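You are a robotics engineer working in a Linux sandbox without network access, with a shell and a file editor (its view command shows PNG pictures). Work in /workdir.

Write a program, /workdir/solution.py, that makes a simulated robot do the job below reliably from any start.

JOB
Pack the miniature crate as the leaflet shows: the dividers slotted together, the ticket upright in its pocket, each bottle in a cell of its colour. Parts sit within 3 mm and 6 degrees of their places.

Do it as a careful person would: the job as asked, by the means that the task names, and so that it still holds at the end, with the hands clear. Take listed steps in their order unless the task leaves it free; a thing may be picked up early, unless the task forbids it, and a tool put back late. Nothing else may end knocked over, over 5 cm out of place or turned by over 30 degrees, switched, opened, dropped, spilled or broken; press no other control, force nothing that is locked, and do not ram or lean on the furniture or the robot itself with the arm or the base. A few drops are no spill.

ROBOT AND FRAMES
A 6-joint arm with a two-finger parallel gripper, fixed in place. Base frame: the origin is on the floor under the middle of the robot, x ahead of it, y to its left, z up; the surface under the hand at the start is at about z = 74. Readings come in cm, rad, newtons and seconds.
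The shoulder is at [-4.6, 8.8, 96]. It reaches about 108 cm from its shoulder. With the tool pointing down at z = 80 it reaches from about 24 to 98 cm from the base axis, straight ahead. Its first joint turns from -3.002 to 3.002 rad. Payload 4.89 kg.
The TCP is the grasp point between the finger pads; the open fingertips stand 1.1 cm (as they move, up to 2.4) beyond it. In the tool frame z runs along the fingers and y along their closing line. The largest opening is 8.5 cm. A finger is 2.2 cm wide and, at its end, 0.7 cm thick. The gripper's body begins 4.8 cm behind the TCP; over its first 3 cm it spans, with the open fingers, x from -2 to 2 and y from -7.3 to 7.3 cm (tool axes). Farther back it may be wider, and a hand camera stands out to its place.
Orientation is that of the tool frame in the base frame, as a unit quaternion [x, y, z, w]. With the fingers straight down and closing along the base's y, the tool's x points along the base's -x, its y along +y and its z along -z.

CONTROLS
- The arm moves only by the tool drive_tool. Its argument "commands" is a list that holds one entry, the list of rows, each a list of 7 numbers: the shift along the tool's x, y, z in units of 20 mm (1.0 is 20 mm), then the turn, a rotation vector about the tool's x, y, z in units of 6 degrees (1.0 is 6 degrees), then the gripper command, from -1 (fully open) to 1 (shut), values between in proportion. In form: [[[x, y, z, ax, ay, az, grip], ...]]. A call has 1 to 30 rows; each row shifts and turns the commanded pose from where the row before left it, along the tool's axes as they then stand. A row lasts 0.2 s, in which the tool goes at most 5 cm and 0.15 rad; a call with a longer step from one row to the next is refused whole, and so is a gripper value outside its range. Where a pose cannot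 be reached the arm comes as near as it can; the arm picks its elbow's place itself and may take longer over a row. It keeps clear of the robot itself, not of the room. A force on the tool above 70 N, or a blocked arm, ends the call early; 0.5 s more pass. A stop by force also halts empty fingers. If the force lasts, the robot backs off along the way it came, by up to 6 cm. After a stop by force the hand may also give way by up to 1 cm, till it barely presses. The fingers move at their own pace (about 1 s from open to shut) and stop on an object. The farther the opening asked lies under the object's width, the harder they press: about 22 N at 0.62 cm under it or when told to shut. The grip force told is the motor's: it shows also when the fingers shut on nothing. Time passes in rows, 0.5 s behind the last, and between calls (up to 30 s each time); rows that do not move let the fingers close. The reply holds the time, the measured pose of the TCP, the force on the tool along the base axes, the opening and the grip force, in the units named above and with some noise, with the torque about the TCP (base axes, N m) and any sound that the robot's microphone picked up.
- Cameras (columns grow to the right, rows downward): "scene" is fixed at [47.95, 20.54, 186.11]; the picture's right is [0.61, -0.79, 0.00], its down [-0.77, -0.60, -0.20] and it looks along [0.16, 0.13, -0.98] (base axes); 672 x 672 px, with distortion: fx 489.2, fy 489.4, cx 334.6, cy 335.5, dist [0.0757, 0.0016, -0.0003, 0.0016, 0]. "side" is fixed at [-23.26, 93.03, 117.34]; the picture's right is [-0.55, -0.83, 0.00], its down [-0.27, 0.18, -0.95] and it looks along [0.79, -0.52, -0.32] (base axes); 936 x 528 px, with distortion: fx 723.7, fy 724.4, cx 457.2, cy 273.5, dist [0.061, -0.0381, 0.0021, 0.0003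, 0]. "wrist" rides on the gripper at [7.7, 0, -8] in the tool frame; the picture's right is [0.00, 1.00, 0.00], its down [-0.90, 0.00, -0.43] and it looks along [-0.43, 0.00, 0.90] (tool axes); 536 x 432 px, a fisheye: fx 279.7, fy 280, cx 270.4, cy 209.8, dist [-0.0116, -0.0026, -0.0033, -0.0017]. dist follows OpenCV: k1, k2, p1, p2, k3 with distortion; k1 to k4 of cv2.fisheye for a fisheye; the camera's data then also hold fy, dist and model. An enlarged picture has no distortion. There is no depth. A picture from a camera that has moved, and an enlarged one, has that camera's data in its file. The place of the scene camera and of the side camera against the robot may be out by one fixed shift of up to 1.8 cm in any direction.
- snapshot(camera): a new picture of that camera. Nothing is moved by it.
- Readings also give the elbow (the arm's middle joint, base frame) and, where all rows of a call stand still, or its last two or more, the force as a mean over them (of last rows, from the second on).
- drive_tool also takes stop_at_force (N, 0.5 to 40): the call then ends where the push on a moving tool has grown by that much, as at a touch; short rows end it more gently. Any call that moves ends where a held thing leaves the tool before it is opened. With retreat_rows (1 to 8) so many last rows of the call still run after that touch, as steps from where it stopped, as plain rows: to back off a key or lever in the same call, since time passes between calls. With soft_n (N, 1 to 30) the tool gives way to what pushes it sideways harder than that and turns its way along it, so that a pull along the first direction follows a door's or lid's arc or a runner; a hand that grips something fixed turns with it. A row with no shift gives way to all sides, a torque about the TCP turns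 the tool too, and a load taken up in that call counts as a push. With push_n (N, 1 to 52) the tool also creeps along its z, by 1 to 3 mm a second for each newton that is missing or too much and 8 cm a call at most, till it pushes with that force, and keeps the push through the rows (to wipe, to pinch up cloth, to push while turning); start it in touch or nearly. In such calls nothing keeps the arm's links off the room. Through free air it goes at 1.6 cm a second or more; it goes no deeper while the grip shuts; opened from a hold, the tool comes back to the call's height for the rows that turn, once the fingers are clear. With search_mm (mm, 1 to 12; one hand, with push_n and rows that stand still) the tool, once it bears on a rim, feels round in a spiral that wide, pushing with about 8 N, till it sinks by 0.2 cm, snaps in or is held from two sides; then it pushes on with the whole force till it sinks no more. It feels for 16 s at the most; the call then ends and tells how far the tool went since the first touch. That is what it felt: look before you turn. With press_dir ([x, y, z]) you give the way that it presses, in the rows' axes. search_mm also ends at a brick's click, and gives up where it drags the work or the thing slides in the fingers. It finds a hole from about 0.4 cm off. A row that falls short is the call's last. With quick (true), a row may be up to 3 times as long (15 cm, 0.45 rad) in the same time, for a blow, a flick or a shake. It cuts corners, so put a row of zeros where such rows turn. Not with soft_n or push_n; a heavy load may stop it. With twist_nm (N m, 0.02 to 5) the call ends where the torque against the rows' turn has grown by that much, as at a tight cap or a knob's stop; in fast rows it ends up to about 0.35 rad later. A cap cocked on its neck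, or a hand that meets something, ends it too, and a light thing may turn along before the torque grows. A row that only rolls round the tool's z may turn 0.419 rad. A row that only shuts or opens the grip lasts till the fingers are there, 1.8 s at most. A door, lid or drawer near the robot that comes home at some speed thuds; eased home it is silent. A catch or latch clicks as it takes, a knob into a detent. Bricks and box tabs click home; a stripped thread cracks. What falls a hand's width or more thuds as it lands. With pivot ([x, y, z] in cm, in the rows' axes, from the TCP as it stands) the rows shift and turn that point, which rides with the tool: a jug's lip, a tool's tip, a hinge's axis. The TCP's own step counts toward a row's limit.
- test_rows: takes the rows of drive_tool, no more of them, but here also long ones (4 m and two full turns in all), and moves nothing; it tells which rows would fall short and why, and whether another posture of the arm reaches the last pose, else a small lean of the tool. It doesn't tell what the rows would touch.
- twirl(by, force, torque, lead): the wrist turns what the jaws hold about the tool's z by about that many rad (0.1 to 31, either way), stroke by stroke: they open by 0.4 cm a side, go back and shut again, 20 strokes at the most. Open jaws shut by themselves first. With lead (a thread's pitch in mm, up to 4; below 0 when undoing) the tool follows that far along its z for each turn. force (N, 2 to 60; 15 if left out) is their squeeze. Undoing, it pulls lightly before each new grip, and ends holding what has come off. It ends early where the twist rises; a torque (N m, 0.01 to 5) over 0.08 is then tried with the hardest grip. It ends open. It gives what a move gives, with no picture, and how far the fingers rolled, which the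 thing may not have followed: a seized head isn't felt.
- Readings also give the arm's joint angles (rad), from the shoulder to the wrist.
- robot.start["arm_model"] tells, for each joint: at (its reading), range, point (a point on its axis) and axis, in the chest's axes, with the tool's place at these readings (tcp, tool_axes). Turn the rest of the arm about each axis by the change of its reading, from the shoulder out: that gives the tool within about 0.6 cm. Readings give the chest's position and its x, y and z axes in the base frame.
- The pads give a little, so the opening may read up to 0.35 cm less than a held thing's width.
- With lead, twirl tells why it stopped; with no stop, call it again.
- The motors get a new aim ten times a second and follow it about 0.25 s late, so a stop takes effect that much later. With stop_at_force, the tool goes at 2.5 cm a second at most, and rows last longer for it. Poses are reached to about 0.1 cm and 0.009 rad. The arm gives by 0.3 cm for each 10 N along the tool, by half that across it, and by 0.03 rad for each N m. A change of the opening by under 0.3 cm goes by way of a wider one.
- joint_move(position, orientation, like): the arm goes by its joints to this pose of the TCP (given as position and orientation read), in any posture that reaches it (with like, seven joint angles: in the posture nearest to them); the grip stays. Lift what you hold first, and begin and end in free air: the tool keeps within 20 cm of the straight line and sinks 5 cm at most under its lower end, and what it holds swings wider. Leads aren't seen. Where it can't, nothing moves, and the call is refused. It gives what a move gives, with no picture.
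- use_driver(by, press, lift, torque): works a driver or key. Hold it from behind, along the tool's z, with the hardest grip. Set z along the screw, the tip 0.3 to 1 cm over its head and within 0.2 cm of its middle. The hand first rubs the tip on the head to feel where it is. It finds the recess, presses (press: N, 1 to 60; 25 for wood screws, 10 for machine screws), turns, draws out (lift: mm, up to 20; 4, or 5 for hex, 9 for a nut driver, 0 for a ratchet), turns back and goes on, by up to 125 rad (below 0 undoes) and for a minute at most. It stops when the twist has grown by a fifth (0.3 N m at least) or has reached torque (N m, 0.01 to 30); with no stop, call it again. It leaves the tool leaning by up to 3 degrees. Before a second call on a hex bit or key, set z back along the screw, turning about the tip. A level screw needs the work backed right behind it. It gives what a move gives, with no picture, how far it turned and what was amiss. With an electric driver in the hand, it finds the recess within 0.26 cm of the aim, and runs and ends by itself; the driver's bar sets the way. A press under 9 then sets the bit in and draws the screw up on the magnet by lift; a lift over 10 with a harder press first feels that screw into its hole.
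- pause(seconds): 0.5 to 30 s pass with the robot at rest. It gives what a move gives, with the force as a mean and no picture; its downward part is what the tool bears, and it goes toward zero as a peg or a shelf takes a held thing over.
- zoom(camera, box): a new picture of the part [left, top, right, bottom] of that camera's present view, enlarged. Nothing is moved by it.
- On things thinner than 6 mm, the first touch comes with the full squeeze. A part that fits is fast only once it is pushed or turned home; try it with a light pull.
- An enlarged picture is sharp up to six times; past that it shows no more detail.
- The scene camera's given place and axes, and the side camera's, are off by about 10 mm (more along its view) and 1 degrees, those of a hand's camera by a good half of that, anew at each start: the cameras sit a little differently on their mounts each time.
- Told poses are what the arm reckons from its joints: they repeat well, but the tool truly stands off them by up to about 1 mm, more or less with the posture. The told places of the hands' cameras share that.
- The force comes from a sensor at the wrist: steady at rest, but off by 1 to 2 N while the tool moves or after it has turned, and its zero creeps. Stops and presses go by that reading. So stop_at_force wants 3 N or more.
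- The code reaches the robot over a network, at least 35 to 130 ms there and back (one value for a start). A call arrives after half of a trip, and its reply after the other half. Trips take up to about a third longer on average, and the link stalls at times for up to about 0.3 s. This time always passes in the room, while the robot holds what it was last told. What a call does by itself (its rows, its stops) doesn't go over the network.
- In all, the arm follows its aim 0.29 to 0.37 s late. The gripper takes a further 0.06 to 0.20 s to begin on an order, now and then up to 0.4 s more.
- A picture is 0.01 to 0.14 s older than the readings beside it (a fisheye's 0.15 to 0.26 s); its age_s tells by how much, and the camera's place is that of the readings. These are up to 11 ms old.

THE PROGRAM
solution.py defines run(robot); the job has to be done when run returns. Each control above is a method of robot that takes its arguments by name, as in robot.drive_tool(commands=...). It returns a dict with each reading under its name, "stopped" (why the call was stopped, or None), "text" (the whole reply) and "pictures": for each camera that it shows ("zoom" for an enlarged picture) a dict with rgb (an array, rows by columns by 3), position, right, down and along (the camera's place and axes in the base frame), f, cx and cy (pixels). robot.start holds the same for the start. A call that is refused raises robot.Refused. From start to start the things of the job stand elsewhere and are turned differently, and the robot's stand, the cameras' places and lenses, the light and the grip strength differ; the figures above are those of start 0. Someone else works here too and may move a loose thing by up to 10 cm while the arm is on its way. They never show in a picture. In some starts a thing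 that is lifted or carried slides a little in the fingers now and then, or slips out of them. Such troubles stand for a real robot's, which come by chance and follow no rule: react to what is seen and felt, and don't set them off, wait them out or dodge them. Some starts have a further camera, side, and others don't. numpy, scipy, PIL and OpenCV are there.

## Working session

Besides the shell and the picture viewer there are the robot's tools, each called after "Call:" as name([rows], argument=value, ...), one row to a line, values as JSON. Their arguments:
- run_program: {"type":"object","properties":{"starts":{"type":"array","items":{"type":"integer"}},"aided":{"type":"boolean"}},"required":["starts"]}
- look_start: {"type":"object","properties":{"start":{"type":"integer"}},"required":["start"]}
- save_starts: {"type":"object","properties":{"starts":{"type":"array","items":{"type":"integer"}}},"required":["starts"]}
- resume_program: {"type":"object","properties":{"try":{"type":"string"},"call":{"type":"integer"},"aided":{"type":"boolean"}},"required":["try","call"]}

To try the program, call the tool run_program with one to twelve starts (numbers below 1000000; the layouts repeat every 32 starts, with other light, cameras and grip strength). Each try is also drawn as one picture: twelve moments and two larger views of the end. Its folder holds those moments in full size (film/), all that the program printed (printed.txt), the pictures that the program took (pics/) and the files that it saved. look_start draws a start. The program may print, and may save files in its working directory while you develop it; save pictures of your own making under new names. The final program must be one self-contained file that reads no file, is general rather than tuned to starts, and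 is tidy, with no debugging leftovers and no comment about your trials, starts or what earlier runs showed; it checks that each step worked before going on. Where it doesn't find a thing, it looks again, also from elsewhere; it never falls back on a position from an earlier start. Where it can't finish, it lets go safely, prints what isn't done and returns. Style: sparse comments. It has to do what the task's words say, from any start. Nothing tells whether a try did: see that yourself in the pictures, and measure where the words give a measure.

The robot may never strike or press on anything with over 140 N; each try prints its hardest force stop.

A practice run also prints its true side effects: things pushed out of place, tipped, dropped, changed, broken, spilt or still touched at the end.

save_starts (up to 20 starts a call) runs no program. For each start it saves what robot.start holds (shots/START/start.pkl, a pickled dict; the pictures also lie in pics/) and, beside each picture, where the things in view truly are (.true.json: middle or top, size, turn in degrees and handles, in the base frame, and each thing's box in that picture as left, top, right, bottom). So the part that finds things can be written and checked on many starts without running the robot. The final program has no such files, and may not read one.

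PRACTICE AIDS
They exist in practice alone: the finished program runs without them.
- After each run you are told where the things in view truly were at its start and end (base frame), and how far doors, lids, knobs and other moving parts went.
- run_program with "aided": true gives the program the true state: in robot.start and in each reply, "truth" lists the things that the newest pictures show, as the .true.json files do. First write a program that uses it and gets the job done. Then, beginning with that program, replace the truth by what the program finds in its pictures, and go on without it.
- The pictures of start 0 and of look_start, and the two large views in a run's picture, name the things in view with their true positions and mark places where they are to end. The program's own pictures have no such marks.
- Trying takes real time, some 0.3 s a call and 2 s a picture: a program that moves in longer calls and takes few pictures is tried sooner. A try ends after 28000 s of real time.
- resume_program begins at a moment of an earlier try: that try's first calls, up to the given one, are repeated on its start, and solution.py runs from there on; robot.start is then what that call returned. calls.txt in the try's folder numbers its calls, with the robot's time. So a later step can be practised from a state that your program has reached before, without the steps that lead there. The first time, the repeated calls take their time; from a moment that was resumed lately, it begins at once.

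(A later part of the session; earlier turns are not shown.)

```bash
cd /workdir/dev; wc -l p*.py; cat p1_base.py; cat p4_bench.py
```

```text
  336 p1_base.py
  106 p2_shapes.py
  441 p3_vision.py
  268 p4_bench.py
  492 p5_job.py
  237 p6_job.py
   19 phantoms.py
 1899 total
"""Packs the miniature crate: dividers, ticket, then twelve bottles, as the leaflet shows.

Lengths are in cm, angles in rad. A tool pose is a position and a rotation matrix in the base frame.
"""
import contextlib
import copy
import itertools

import cv2
import numpy as np
from scipy.spatial.distance import cdist
from scipy.spatial.transform import Rotation

TABLE = 74.0
UP = np.array([0.0, 0.0, 1.0])
TOOL_DOWN = np.diag([-1.0, 1.0, -1.0])
FULL_OPEN = 8.5
HAND_HEIGHT, CARRY_HEIGHT = TABLE + 11.3, TABLE + 12.8
HAND_CAMERA = np.array([7.7, 0.0, -8.0])


class Trouble(Exception):
    """A step that cannot be finished."""


class Mishap(Exception):
    """An attempt that went wrong and is worth making again."""


class Blocked(Mishap):
    """A place that the hand cannot get to."""


class Slipped(Mishap):
    """The held thing has left the fingers."""


def rot(vector):
    return cv2.Rodrigues(np.asarray(vector, float))[0]


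def turn_of(matrix):
    return Rotation.from_matrix(matrix).as_rotvec()


def wrap(angle, period=2 * np.pi):
    return (angle + period / 2) % period - period / 2


def unit(v):
    v = np.asarray(v, float)
    return v / (np.linalg.norm(v, axis=-1, keepdims=True) + 1e-12)


def heading(angle):
    return np.array([np.cos(angle), np.sin(angle), 0.0])


def bearing(v):
    return float(np.arctan2(v[1], v[0]))


def at_height(p, z):
    return np.array([p[0], p[1], z], float)


def flat_distance(a, b):
    return float(np.hypot(a[0] - b[0], a[1] - b[1]))


def tool(yaw, lean=0.0):
    """Fingers down, the hand camera looking towards yaw; a positive lean points the fingers that way too."""
    return rot(yaw * UP) @ TOOL_DOWN @ rot([0.0, -lean, 0.0])


class Pose:
    def __init__(self, p, R=None):
        self.p = np.array(p, float)
        self.R = np.eye(3) if R is None else np.array(R, float)

    def __call__(self, points):
        return np.asarray(points, float) @ self.R.T + self.p

    def __mul__(self, other):
        return Pose(self(other.p), self.R @ other.R)

    def inverse(self):
        return Pose(-self.p @ self.R, self.R.T)

    def shifted(self, by):
        return Pose(self.p + by, self.R)

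    def at(self, z):
        return Pose(at_height(self.p, z), self.R)

    def nudged(self, x):
        return self * Pose(x[:3], rot(x[3:6]))

    @property
    def yaw(self):
        return bearing(self.R[:, 0])


def standing(x, y, z, yaw):
    return Pose([x, y, z], rot(yaw * UP))


class Kinematics:
    """Closed-form joint angles of the arm, elbow up, to tell what is in reach."""

    def __init__(self, start):
        model = start["arm_model"]
        point, axis = np.array(model["point"]), np.array(model["axis"])
        chest = np.array(start["chest position"])
        self.foot = chest + point[0]
        normal = unit(axis[1])
        planar = lambda v: np.linalg.norm(v - (v @ normal) * normal)
        self.upper, self.fore = planar(point[3] - point[1]), planar(point[4] - point[3])
        wrist = point[5] + axis[5] * ((point[6] - point[5]) @ axis[5])
        self.side = (wrist - point[0]) @ normal
        self.knuckle = planar(wrist - point[4])
        self.hand = np.linalg.norm(np.array(model["tcp"]) - wrist)
        self.roll_limit = min(abs(np.array(model["range"][6])))

    def wrist(self, pose):
        """The first joint, the wrist's centre as seen from that joint, and the axes of the two joints before it."""
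        wrist = pose.p - self.hand * pose.R[:, 2] - self.foot
        swing = bearing(wrist) - np.arcsin(min(1.0, self.side / max(np.hypot(*wrist[:2]), 1e-6)))
        normal = heading(swing + np.pi / 2)
        return swing, wrist, normal, unit(np.cross(normal, pose.R[:, 2]))

    def wrist_clearance(self, pose, obstacles):
        _, wrist, normal, link = self.wrist(pose)
        corner = wrist + self.knuckle * link
        balls = self.foot + np.r_[np.linspace(wrist - 2 * link, corner, 4), np.linspace(corner + 2 * normal, corner - 15 * normal, 5)]
        return min(cdist(balls, obstacles).min(initial=np.inf), balls[:, 2].min() - TABLE) - 5.0

    def solve(self, pose):
        """Returns the first joint, the wrist roll and the reach to spare."""
        swing, wrist, normal, link = self.wrist(pose)
        inner = wrist + self.knuckle * link - self.side * normal
        roll = np.arctan2(-link @ pose.R[:, 1], link @ pose.R[:, 0])
        span = np.linalg.norm(inner)
        return swing, roll, min(self.upper + self.fore - span, span - 22.0)

    def reaches(self, *poses, spare=1.0):
        for pose in poses:
            _, roll, left = self.solve(pose)
            if left < spare or abs(roll) > self.roll_limit - 0.08:
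                return False
        return True

    def eased(self, pose):
        """The pose itself, or tilted outwards about the TCP just enough to come within reach."""
        axis = np.cross(unit(at_height(pose.p - self.foot, 0)), UP)
        for angle in np.arange(0, 0.9, 0.04):
            tilted = Pose(pose.p, rot(angle * axis) @ pose.R)
            if self.solve(tilted)[2] >= 1.2:
                return tilted
        return pose

    def split(self, pose):
        """An orientation as a tilt and a yaw, the yaw unwrapped as the wrist has to turn."""
        axis = np.cross(-UP, pose.R[:, 2])
        tilt = unit(axis) * np.arctan2(np.linalg.norm(axis), -pose.R[2, 2])
        yaw = bearing(-(rot(-tilt) @ pose.R)[:, 0])
        swing, roll, _ = self.solve(pose)
        return np.r_[tilt[:2], swing - roll + wrap(yaw - swing + roll)]


class Arm:
    """Absolute moves on top of drive_tool's relative rows."""

    def __init__(self, robot):
        self.robot = robot
        self.kin = Kinematics(robot.start)
        self.opening = FULL_OPEN
        self.least_width = None
        self.note(robot.start)
        self.aim = self.pose

    def note(self, reply):
        self.reply = reply
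        self.pose = Pose(reply["position"], Rotation.from_quat(reply["orientation"]).as_matrix())
        self.width = reply["width"]
        self.wrench = np.r_[reply.get("mean force", reply["wrist_force"]), np.array(reply["wrist_torque"]) * 100]
        return reply["stopped"]

    def drive(self, rows, **options):
        grip = float(np.clip(1 - 2 * self.opening / FULL_OPEN, -1, 1))
        try:
            return self.note(self.robot.drive_tool(commands=[[[*map(float, row), grip] for row in rows]], **options))
        except self.robot.Refused as refusal:
            return f"the move was refused ({refusal})"

    def path(self, goals, step, last=None):
        """Poses along straight legs through the goals, easing in and out of each leg."""
        poses, last = [], last or self.aim
        for goal in goals:
            a, b = self.kin.split(last), self.kin.split(goal)
            length = max(np.linalg.norm(goal.p - last.p) / step, np.linalg.norm(b - a) / 0.135)
            ramp = [0.3, 0.7] if length > 2 and step > 0.6 else []
            body = length - 2 * sum(ramp)
            count = int(max(1, np.ceil(body)))
            shares = np.array(ramp + [body / count + 1e-9] * count + ramp[::-1])
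            for s in np.cumsum(shares) / shares.sum():
                c = a + s * (b - a)
                poses.append(Pose(last.p + s * (goal.p - last.p), rot([c[0], c[1], 0.0]) @ tool(c[2])))
            last = goal
        return poses

    def move(self, *goals, step=4.0, rest=0, touch=None, push=None, free=True):
        """Returns whether a touch of that many newtons ended the move; push is a force to keep up on the way."""
        poses = self.path(goals, step)
        poses += poses[-1:] * rest
        for part in np.array_split(np.arange(len(poses)), int(np.ceil(len(poses) / 30))):
            rows, begin = [], self.aim
            for i in part:
                delta = self.aim.inverse() * poses[i]
                rows.append(np.r_[delta.p / 2, turn_of(delta.R) / np.radians(6)].round(6))
                self.aim = poses[i]
            stopped = self.drive(rows, **({"stop_at_force": touch} if touch else {"push_n": push} if push else {}))
            miss = self.aim.inverse() * self.pose
            dbg('move', np.round(self.aim.p, 2), 'miss', np.round(self.pose.p - self.aim.p, 2), np.round(turn_of(miss.R), 3), 'F', self.wrench.round(1), 'w', self.width, self.reply['finger_force'], 't', self.reply['clock'], (stopped or '')[:70], touch or '', extra(self.reply))
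            touched = bool(stopped) and "row's line" in stopped
            astray = np.linalg.norm(miss.p) > 1.5 or np.linalg.norm(turn_of(miss.R)) > 0.08
            if touched:
                way = unit(self.aim.p - begin.p)
                self.aim = self.aim.shifted(way * (way @ (self.pose.p - self.aim.p)))
            elif stopped or astray or push:
                self.aim = self.pose
            if self.least_width and (self.width < self.least_width or "left the tool" in (stopped or "")):
                self.least_width = None
                raise Slipped("it slipped out of the fingers")
            if touched:
                return True
            if stopped or astray:
                raise Mishap(stopped or "the arm fell short")
        if free and not touch:
            self.trust_reading()
        return False

    def trust_reading(self):
        """In free air the reading tells where the commanded pose has drifted to."""
        miss = self.aim.inverse() * self.pose
        self.aim = self.aim.nudged(np.r_[0.7 * miss.p, 0.5 * turn_of(miss.R)])

    def fingers(self, opening):
        self.opening, self.least_width = opening, None
        self.drive([np.zeros(6)])
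        dbg('fingers', opening, '->', self.width, self.reply['finger_force'], 'F', self.wrench.round(1), 't', self.reply['clock'], self.reply['stopped'] or '', extra(self.reply))
        return self.width


class View:
    """A picture with its camera."""

    def __init__(self, picture):
        self.rgb = picture["rgb"]
        axes = np.array([picture["right"], picture["down"], picture["along"]], float).T
        self.told = Pose(picture["position"], Rotation.from_matrix(axes).as_matrix())
        self.pose = self.told
        self.f = np.array([picture["f"], picture.get("fy", picture["f"])], float)
        self.c = np.array([picture["cx"], picture["cy"]], float)
        self.dist = np.array(picture.get("dist", np.zeros(5)), float)
        self.fisheye = picture.get("model") == "fisheye"

    def corrected(self, error):
        view = copy.copy(self)
        view.pose = self.told.nudged(error)
        return view

    def project(self, points):
        q = (np.asarray(points, float) - self.pose.p) @ self.pose.R
        k = self.dist
        if self.fisheye:
            r = np.hypot(q[..., 0], q[..., 1]) + 1e-9
            t = np.arctan2(r, q[..., 2])
            t2 = t * t
            xy = q[..., :2] * (t * (1 + t2 * (k[0] + t2 * (k[1] + t2 * (k[2] + t2 * k[3])))) / r)[..., None]
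        else:
            xy = q[..., :2] / np.maximum(q[..., 2:], 1e-3)
            if k.any():
                x, y = xy[..., 0], xy[..., 1]
                r2 = np.minimum(x * x + y * y, 1.5)
                gain = 1 + r2 * (k[0] + r2 * (k[1] + r2 * k[4]))
                xy = np.stack([x * gain + 2 * k[2] * x * y + k[3] * (r2 + 2 * x * x),
                               y * gain + k[2] * (r2 + 2 * y * y) + 2 * k[3] * x * y], -1)
        return xy * self.f + self.c

    def rays(self, pixels):
        pixels = np.asarray(pixels, float).reshape(-1, 1, 2)
        K = np.array([[self.f[0], 0, self.c[0]], [0, self.f[1], self.c[1]], [0, 0, 1]])
        if self.fisheye:
            xy = cv2.fisheye.undistortPoints(pixels, K, self.dist[:4])
        else:
            xy = cv2.undistortPoints(pixels, K, self.dist)
        return unit(np.c_[xy.reshape(-1, 2), np.ones(len(pixels))] @ self.pose.R.T)

    def on_plane(self, pixels, z):
        rays = self.rays(pixels)
        return self.pose.p + rays * ((z - self.pose.p[2]) / rays[:, 2])[:, None]

    def sees(self, points, border=2):
        pixels = self.project(points)
        size = np.array(self.rgb.shape[1::-1])
        inside = ((pixels >= border) & (pixels <= size - 1 - border)).all(-1)
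        if self.fisheye:
            inside &= np.linalg.norm(pixels - self.c, axis=-1) < 0.52 * size[0]
        return inside & ((np.asarray(points, float) - self.pose.p) @ self.pose.R[:, 2] > 0.5)


def sample(image, pixels):
    """Bilinear values of a float image at any array of pixels; NaN outside it."""
    flat = np.asarray(pixels, np.float32).reshape(-1, 2)
    grid = np.resize(flat, (len(flat) // 1024 + 1, 1024, 2))
    values = cv2.remap(image, grid, None, cv2.INTER_LINEAR, borderValue=(np.nan,) * 4)
    return values.reshape(-1, *image.shape[2:])[:len(flat)].reshape(np.shape(pixels)[:-1] + image.shape[2:])

#D
LOG = []
def dbg(*a):
    if not LOG: LOG.append(open('log.txt', 'w'))
    print(*a, file=LOG[0], flush=True)

def extra(reply):
    known = ('clock', 'position', 'orientation', 'wrist_', 'width', 'finger_force', 'joint', 'elbow', 'chest', 'mean force', 'stopped')
    out = ' | '.join(l for l in reply['text'].split('\n') if not l.startswith(known))
    things = reply.get('truth')
    things = things.get('things') if isinstance(things, dict) else things
    if things and reply['finger_force'] > 5:
        t = min(things, key=lambda t: np.linalg.norm(np.array(t['centre']) - reply['position']))
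        R = Rotation.from_quat(reply['orientation']).as_matrix()
        out += ' HELD %s %s tilt %s z %s' % (t['name'], np.round((np.array(t['centre']) - reply['position']) @ R, 2), t['tilt'], t['foot_top_z'])
    return out
#E


# Looking about, and moving among what has been seen

class Bench:
    def __init__(self, robot):
        self.robot = robot
        self.arm = Arm(robot)
        self.kin, self.home = self.arm.kin, self.arm.pose
        self.lenses = {name: View(robot.start["pictures"][name]) for name in ("scene", "wrist")}
        self.mount = self.arm.pose.inverse() * self.lenses["wrist"].told
        self.error = {name: np.zeros(6) for name in self.lenses}
        self.table = {}
        self.crate = self.rack = self.leaflet = None
        self.parts = [Part(LONG, 5, 0, PITCH / 2), Part(LONG, 4, 0, -PITCH / 2), Part(SHORT, 3, 0, 0, np.pi / 2),
                      Part(SHORT, 2, PITCH, 0, np.pi / 2), Part(SHORT, 1, -PITCH, 0, np.pi / 2), Part(TICKET, 0, 0, POCKET_Y)]
        self.bottles = []
        self.packed = {}
        self.load = self.held = self.source = self.dropped = None

    def camera(self, name):
        view = self.lenses[name]
        if name == "wrist":
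            view.told = self.arm.pose * self.mount
        return view.corrected(self.error[name])

    def look(self, name="wrist", points=None, box=None):
        """A picture, enlarged to the given points or box if there are any."""
        if points is not None:
            pixels = self.camera(name).project(points)
            box = np.r_[pixels.min(0) - 6, pixels.max(0) + 6]
        if box is None:
            picture = self.robot.snapshot(camera=name)["pictures"][name]
        else:
            size = np.array(self.lenses[name].rgb.shape[1::-1])
            half = np.maximum((np.array(box[2:]) - box[:2]) / 2, size[0] / 12)
            middle = np.clip((np.array(box[2:]) + box[:2]) / 2, 20, size - 20)
            box = np.r_[np.maximum(middle - half, 0), np.minimum(middle + half, size)]
            picture = self.robot.zoom(camera=name, box=[int(v) for v in box])["pictures"]["zoom"]
        table = self.table.get(name)
        if table is None and self.crate:
            table = self.table[name] = table_colour(View(picture), self.crate.p, 13, 30)
        if table is None:
            table = table_colour(View(picture), self.arm.pose.p, 0, 45)
        if table is None:
            raise Mishap("the table is not in view")
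        #D
        self.log_picture(name, picture, table)
        #E
        view = Picture(picture, table, self.error[name])
        view.hand = [self.arm.pose(piece) for piece in hand_pieces(self.arm.width)[:8]] if name == "wrist" else []
        return view

    #D
    def log_picture(self, name, picture, table):
        import pickle
        self.count = getattr(self, 'count', 0) + 1
        self.truth = self.robot.last.get('truth')
        pr = lambda p: None if p is None else (p.p, p.R)
        meta = dict(name=name, pic={k: v for k, v in picture.items()}, table=table, error=self.error[name].copy(),
                    tool=(self.arm.pose.p, self.arm.pose.R), width=self.arm.width, truth=self.truth, tag=getattr(self, 'tag', ''),
                    crate=pr(self.crate), rack=pr(self.rack), leaflet=pr(self.leaflet), held=pr(self.held), call=self.robot.calls,
                    parts=[(p.place, pr(p.pose)) for p in self.parts], bottles=[(b.colour, pr(b.pose)) for b in self.bottles], packed={k: b.colour for k, b in self.packed.items()})
        meta['pic']['rgb'] = None
        meta['sum'] = int(picture['rgb'].astype(np.int64).sum())
        pickle.dump(meta, open('meta_%03d.pkl' % self.count, 'wb'))
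        dbg('  pic', self.count, name, meta['tag'], 'call', self.robot.calls)

    def log_truth(self, word, near):
        things = self.truth.get('things') if isinstance(self.truth, dict) else self.truth
        for t in things or []:
            if word in t['name'] and np.linalg.norm(np.array(t['centre']) - near) < 2:
                dbg('    truth', t['name'], t['centre'], 'off', np.round(np.array(t['centre']) - near, 2), 'yaw', t['yaw'], 'tilt', t['tilt'])
    #E

    def obstacles(self, without=None):
        things = [thing for thing in [*self.parts, *self.bottles, *self.packed.values()]
                  if thing.pose and thing is not without and thing is not self.load]
        fixed = [(self.crate, CRATE_SKIN), (self.rack, RACK_SKIN), (self.leaflet, LEAFLET_SKIN)]
        return np.concatenate([np.zeros((0, 3))] + [thing.pose(thing.skin) for thing in things]
                              + [pose(skin) for pose, skin in fixed if pose])

    def room(self, pose, opening, obstacles):
        return min(clearance(pose, opening, obstacles), self.kin.wrist_clearance(pose, obstacles))

    def shortfall(self, pose):
        """How much higher the hand and its load have to be to pass over standing bottles."""
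        lack = HAND_HEIGHT - pose(np.concatenate(hand_pieces(self.arm.opening)))[:, 2].min()
        if self.load:
            lack = max(lack, CARRY_HEIGHT - (pose * self.held)(self.load.skin)[:, 2].min())
        return max(0.0, lack)

    def aloft(self, pose):
        for _ in range(2):
            pose = pose.shifted(self.shortfall(self.kin.eased(pose)) * UP)
        return self.kin.eased(pose)

    def travel(self, goal, rest=2):
        """Up and across, round the leaflet if need be, to the goal or to carrying height above it."""
        arm, obstacles = self.arm, self.obstacles()
        start, end = self.aloft(arm.aim), self.aloft(goal)
        dip = max(self.shortfall(pose) for pose in arm.path([end], 4.0, start))
        start, end = (self.kin.eased(pose.shifted(dip * UP)) for pose in (start, end))
        routes = [[end]]
        for back in (6, 14, 24):
            a, b = (pose.shifted(back * unit(at_height(self.kin.foot - pose.p, 0))) for pose in (start, end))
            routes += [[a, end], [b, end], [a, b, end]]
        room = lambda legs: min(self.room(pose, arm.opening, obstacles) for pose in arm.path(legs, 4.0, start))
        legs = next((legs for legs in routes if room(legs) > 0.9), None) or max(routes, key=room)
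        dbg('route', routes.index(legs), round(room(legs), 2))
        if room(legs) < min(0.2, self.room(start, arm.opening, obstacles) - 0.2) or not self.kin.reaches(end, spare=0):
            raise Blocked("there is no free way for the hand")
        legs = [start] * int(start.p[2] > arm.aim.p[2] + 0.2) + legs
        arm.move(*legs, step=3.0 if self.load else 4.5, rest=rest)

    def view_from(self, eye, yaws, lean=0.0):
        """Brings the hand camera to a point, facing the yaw that takes the least turn; tells whether it got there."""
        poses = [self.kin.eased(Pose(eye - tool(yaw, lean) @ HAND_CAMERA, tool(yaw, lean))) for yaw in np.atleast_1d(yaws)]
        roll = self.kin.solve(self.arm.aim)[1]
        self.arm.opening = FULL_OPEN
        for pose in sorted(poses, key=lambda pose: abs(self.kin.solve(pose)[1] - roll)):
            with contextlib.suppress(Blocked):
                self.travel(pose)
                return True
        return False

    def lookouts(self):
        """Pictures of the table from both cameras, with the arm in one place after another."""
        yield self.look("scene")
        home = bearing((self.crate or self.arm.pose).p - self.kin.foot)
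        for radius, turn in ((42, -0.9), (62, -0.6), (42, -0.2), (66, -0.2), (62, 0.2), (62, 0.55), (42, 0.8)):
            if self.view_from(at_height(self.kin.foot + radius * heading(home + turn), TABLE + 40), home + turn):
                yield self.look("scene")
                yield self.look("wrist")

    def locate_crate(self):
        self.tag = 'crate'
        for view in self.lookouts():
            crate = find_crate(view, self.kin.foot + [35, 0, 0], 110)
            if crate:
                self.crate = crate if crate.R[:, 1] @ crate.p > 0 else crate * HALF_TURN
                if self.calibrate(view):
                    return
                self.crate, self.table = None, {}
        raise Trouble("the crate was not found")

    def calibrate(self, first):
        """Finds the crate's exact place and how the cameras truly sit, from several views of its rim."""
        rough, flat = self.crate, np.array([3, 3, 0, 0, 0, 0.2])
        self.view_from(rough([0, -3, 32]), rough.yaw + np.pi / 2)
        view = self.look()
        crate = find_crate(view, rough.p, 25)
        if not crate:
            return False
        crate = standing(*crate.p, rough.yaw + wrap(crate.yaw - rough.yaw, np.pi))
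        self.crate = Fit([view], [(CRATE, "dark")], crate, flat, (1.5, 0.8, 0.5), crate_edges).pose
        views = []
        for turn, rise, aside in ((0, 27, 0), (0, 18, -7), (0, 18, 7), (1, 18, 0), (-1, 18, 0)):
            yaw = self.crate.yaw + np.pi / 2 * (1 + turn)
            self.view_from(self.crate([aside, 0, RIM + rise]) - heading(yaw) * (CRATE_HALF[1 - abs(turn)] - 2.8), yaw)
            views.append(self.look(points=self.crate(CRATE[1::2] * [1.2, 1.25, 1])))
        fit = Fit(views, [(CRATE, "dark")], self.crate, flat, (1.5, 1.0, 0.7, 0.4, 0.2, 0.12), crate_edges,
                  np.array([0.5, 0.5, 1.0, 0.01, 0.01, 0.01]), np.zeros(6))
        dbg('calib', np.round(fit.pose.p, 3), np.degrees(fit.pose.yaw), np.round(fit.error, 4).tolist(), fit.support)
        if fit.support < 0.7:
            return False
        self.front, self.crate, self.error["wrist"] = fit.pose, fit.pose, fit.error
        dbg('pocket', views[0].corrected(fit.error).share("table", self.crate(POCKET_LIP)))
        if views[0].corrected(fit.error).share("table", self.crate(POCKET_LIP)) > 0.7:
            self.crate = self.crate * HALF_TURN
        if not first.hand:
            mine = Fit([first], [(CRATE, "dark")], rough, flat, (1.2, 0.8)).pose
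            turn = rot(wrap(self.crate.yaw - mine.yaw, np.pi) * UP)
            error = first.told.inverse() * Pose(self.crate.p, turn) * Pose(-mine.p) * first.told
            self.error["scene"] = np.r_[error.p, turn_of(error.R)]
            dbg('scene error', self.error['scene'].round(3))
        return True

    def read_plan(self):
        self.tag = 'leaflet'
        for x, y, z, lean in ((4, 7, 31, 0.15), (14, 5, 30, 0.2), (-8, 5, 30, 0.2), (0, -6, 26, 0.6), (25, -20, 36, 0.6), (-25, -20, 36, 0.6)):
            self.view_from(self.front([x, y, z]), self.front.yaw + np.pi / 2, lean)
            for name in ("wrist", "scene"):
                for patch in colourful_patch(self.look(name)):
                    reading = read_leaflet(self.look(name, box=patch), self.crate)
                    if reading and all(reading[0].count(colour) == 4 for colour in COLOURS):
                        plan, self.leaflet = reading
                        dbg('plan', plan, (self.front.inverse() * self.leaflet).p.round(1), np.degrees(self.leaflet.yaw))
                        return plan
        raise Trouble("the leaflet could not be read")

    def locate_rack(self):
        self.tag = 'rack'
        racked = [part for part in self.parts if part.place == "rack"]
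        for view in self.lookouts():
            centre = find_patch(view, view.mask("wood"), self.crate, 20)
            if centre is not None:
                yaw = bearing(centre - self.kin.foot)
                self.view_from(at_height(centre, TABLE + 30) - heading(yaw) * 9, yaw)
                rack = find_rack(self.look(points=at_height(centre, TABLE) + lathe([(0, 18), (7, 18)])), centre, racked)
                if rack:
                    return self.set_rack(rack)
        raise Trouble("the rack was not found")

    def set_rack(self, rack):
        self.rack = rack
        for part in self.parts:
            if part.place == "rack":
                part.pose = rack * part.slot

    def refit_rack(self, views, cover=()):
        """Corrects the rack's pose, and tells whether it is where it was thought to be."""
        plates = [*cover, *(part.pose(part.plate.corners) for part in self.parts if part.place == "rack")]
        fit = Fit(views, [(RACK, "wood")], self.rack, np.array([0.5, 0.5, 0, 0, 0, 0.05]), (0.55, 0.3, 0.15, 0.1),
                  lambda view, pose, points, tint: ~hidden(view, points, plates))
        dbg('rack refit', fit.shift.round(2), round(fit.support, 2))
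        if fit.support > 0.35:
            self.set_rack(fit.pose)
        return fit.support > 0.35

    def over_crate(self, point, margin=0.0):
        return (abs(self.crate.inverse()(point)[:2]) < CRATE_HALF + margin).all()

    def packed_caps(self):
        return [bottle.pose(CAP) for bottle in self.packed.values()]

    def notice_bottles(self, view):
        """Brings the list of loose bottles up to date with a picture, and returns those that it shows."""
        seen, leaflet = [], self.leaflet(LEAFLET_SKIN)
        for found in find_bottles(view, TABLE, self.packed_caps() + [leaflet]):
            drawn = self.leaflet.inverse()(found.middle)[1] > -1.7 and covered(view, found.middle, leaflet, 1.0)
            if drawn or self.over_crate(found.middle):
                continue
            known = [bottle for bottle in self.bottles if bottle.colour == found.colour and bottle not in seen
                     and flat_distance(bottle.middle, found.middle) < 3]
            seen.append(known[0] if known else found)
            seen[-1].pose = found.pose
            self.bottles = [bottle for bottle in self.bottles if bottle not in known] + seen[-1:]
        for bottle in [bottle for bottle in self.bottles if bottle not in seen]:
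            if view.share("table", bottle.pose(lathe([(z, 0.6) for z in (6.5, 8, 9.5)], 6))) > 0.8:
                self.bottles.remove(bottle)
        dbg('bottles seen', len(seen), 'known', len(self.bottles), 'packed', len(self.packed))
        return seen

    def survey(self):
        """Looks about until every bottle is accounted for, or there is nowhere left to look from."""
        self.tag = 'survey'
        overview = self.look("scene", points=self.front(box((-30, 58), (-26, 36), (0, 10))))
        for view in itertools.chain([overview], self.lookouts()):
            self.notice_bottles(view)
            known = [bottle.colour for bottle in [*self.bottles, *self.packed.values()]]
            if all(known.count(colour) >= 4 for colour in COLOURS):
                return

    def refit_crate(self, view, cover=()):
        keep = lambda view, pose, points, tint: crate_edges(view, pose, points, tint) & ~hidden(view, points, cover)
        fit = Fit([view], [(CRATE, "dark")], self.crate, np.array([0.2, 0.2, 0, 0, 0, 0.02]), (0.4, 0.2, 0.12), keep)
        dbg('crate refit', fit.shift.round(3), round(fit.support, 2), len(fit.marks))
        if fit.support > 0.5:
            self.crate = fit.pose

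    def look_into_crate(self, turn=0):
        """A picture from above; with a turn, one from a little aside."""
        eye = self.crate(5 * heading(0.8 + 2 * turn) * bool(turn) + (RIM + 20) * UP)
        self.view_from(eye, self.crate.yaw + np.arange(4) * np.pi / 2, -0.2)
        view = self.look(points=self.crate(CRATE * [1.2, 1.3, 1.8]))
        self.refit_crate(view, [bottle.pose(BOTTLE_HULL) for bottle in self.packed.values()])
        return view
```

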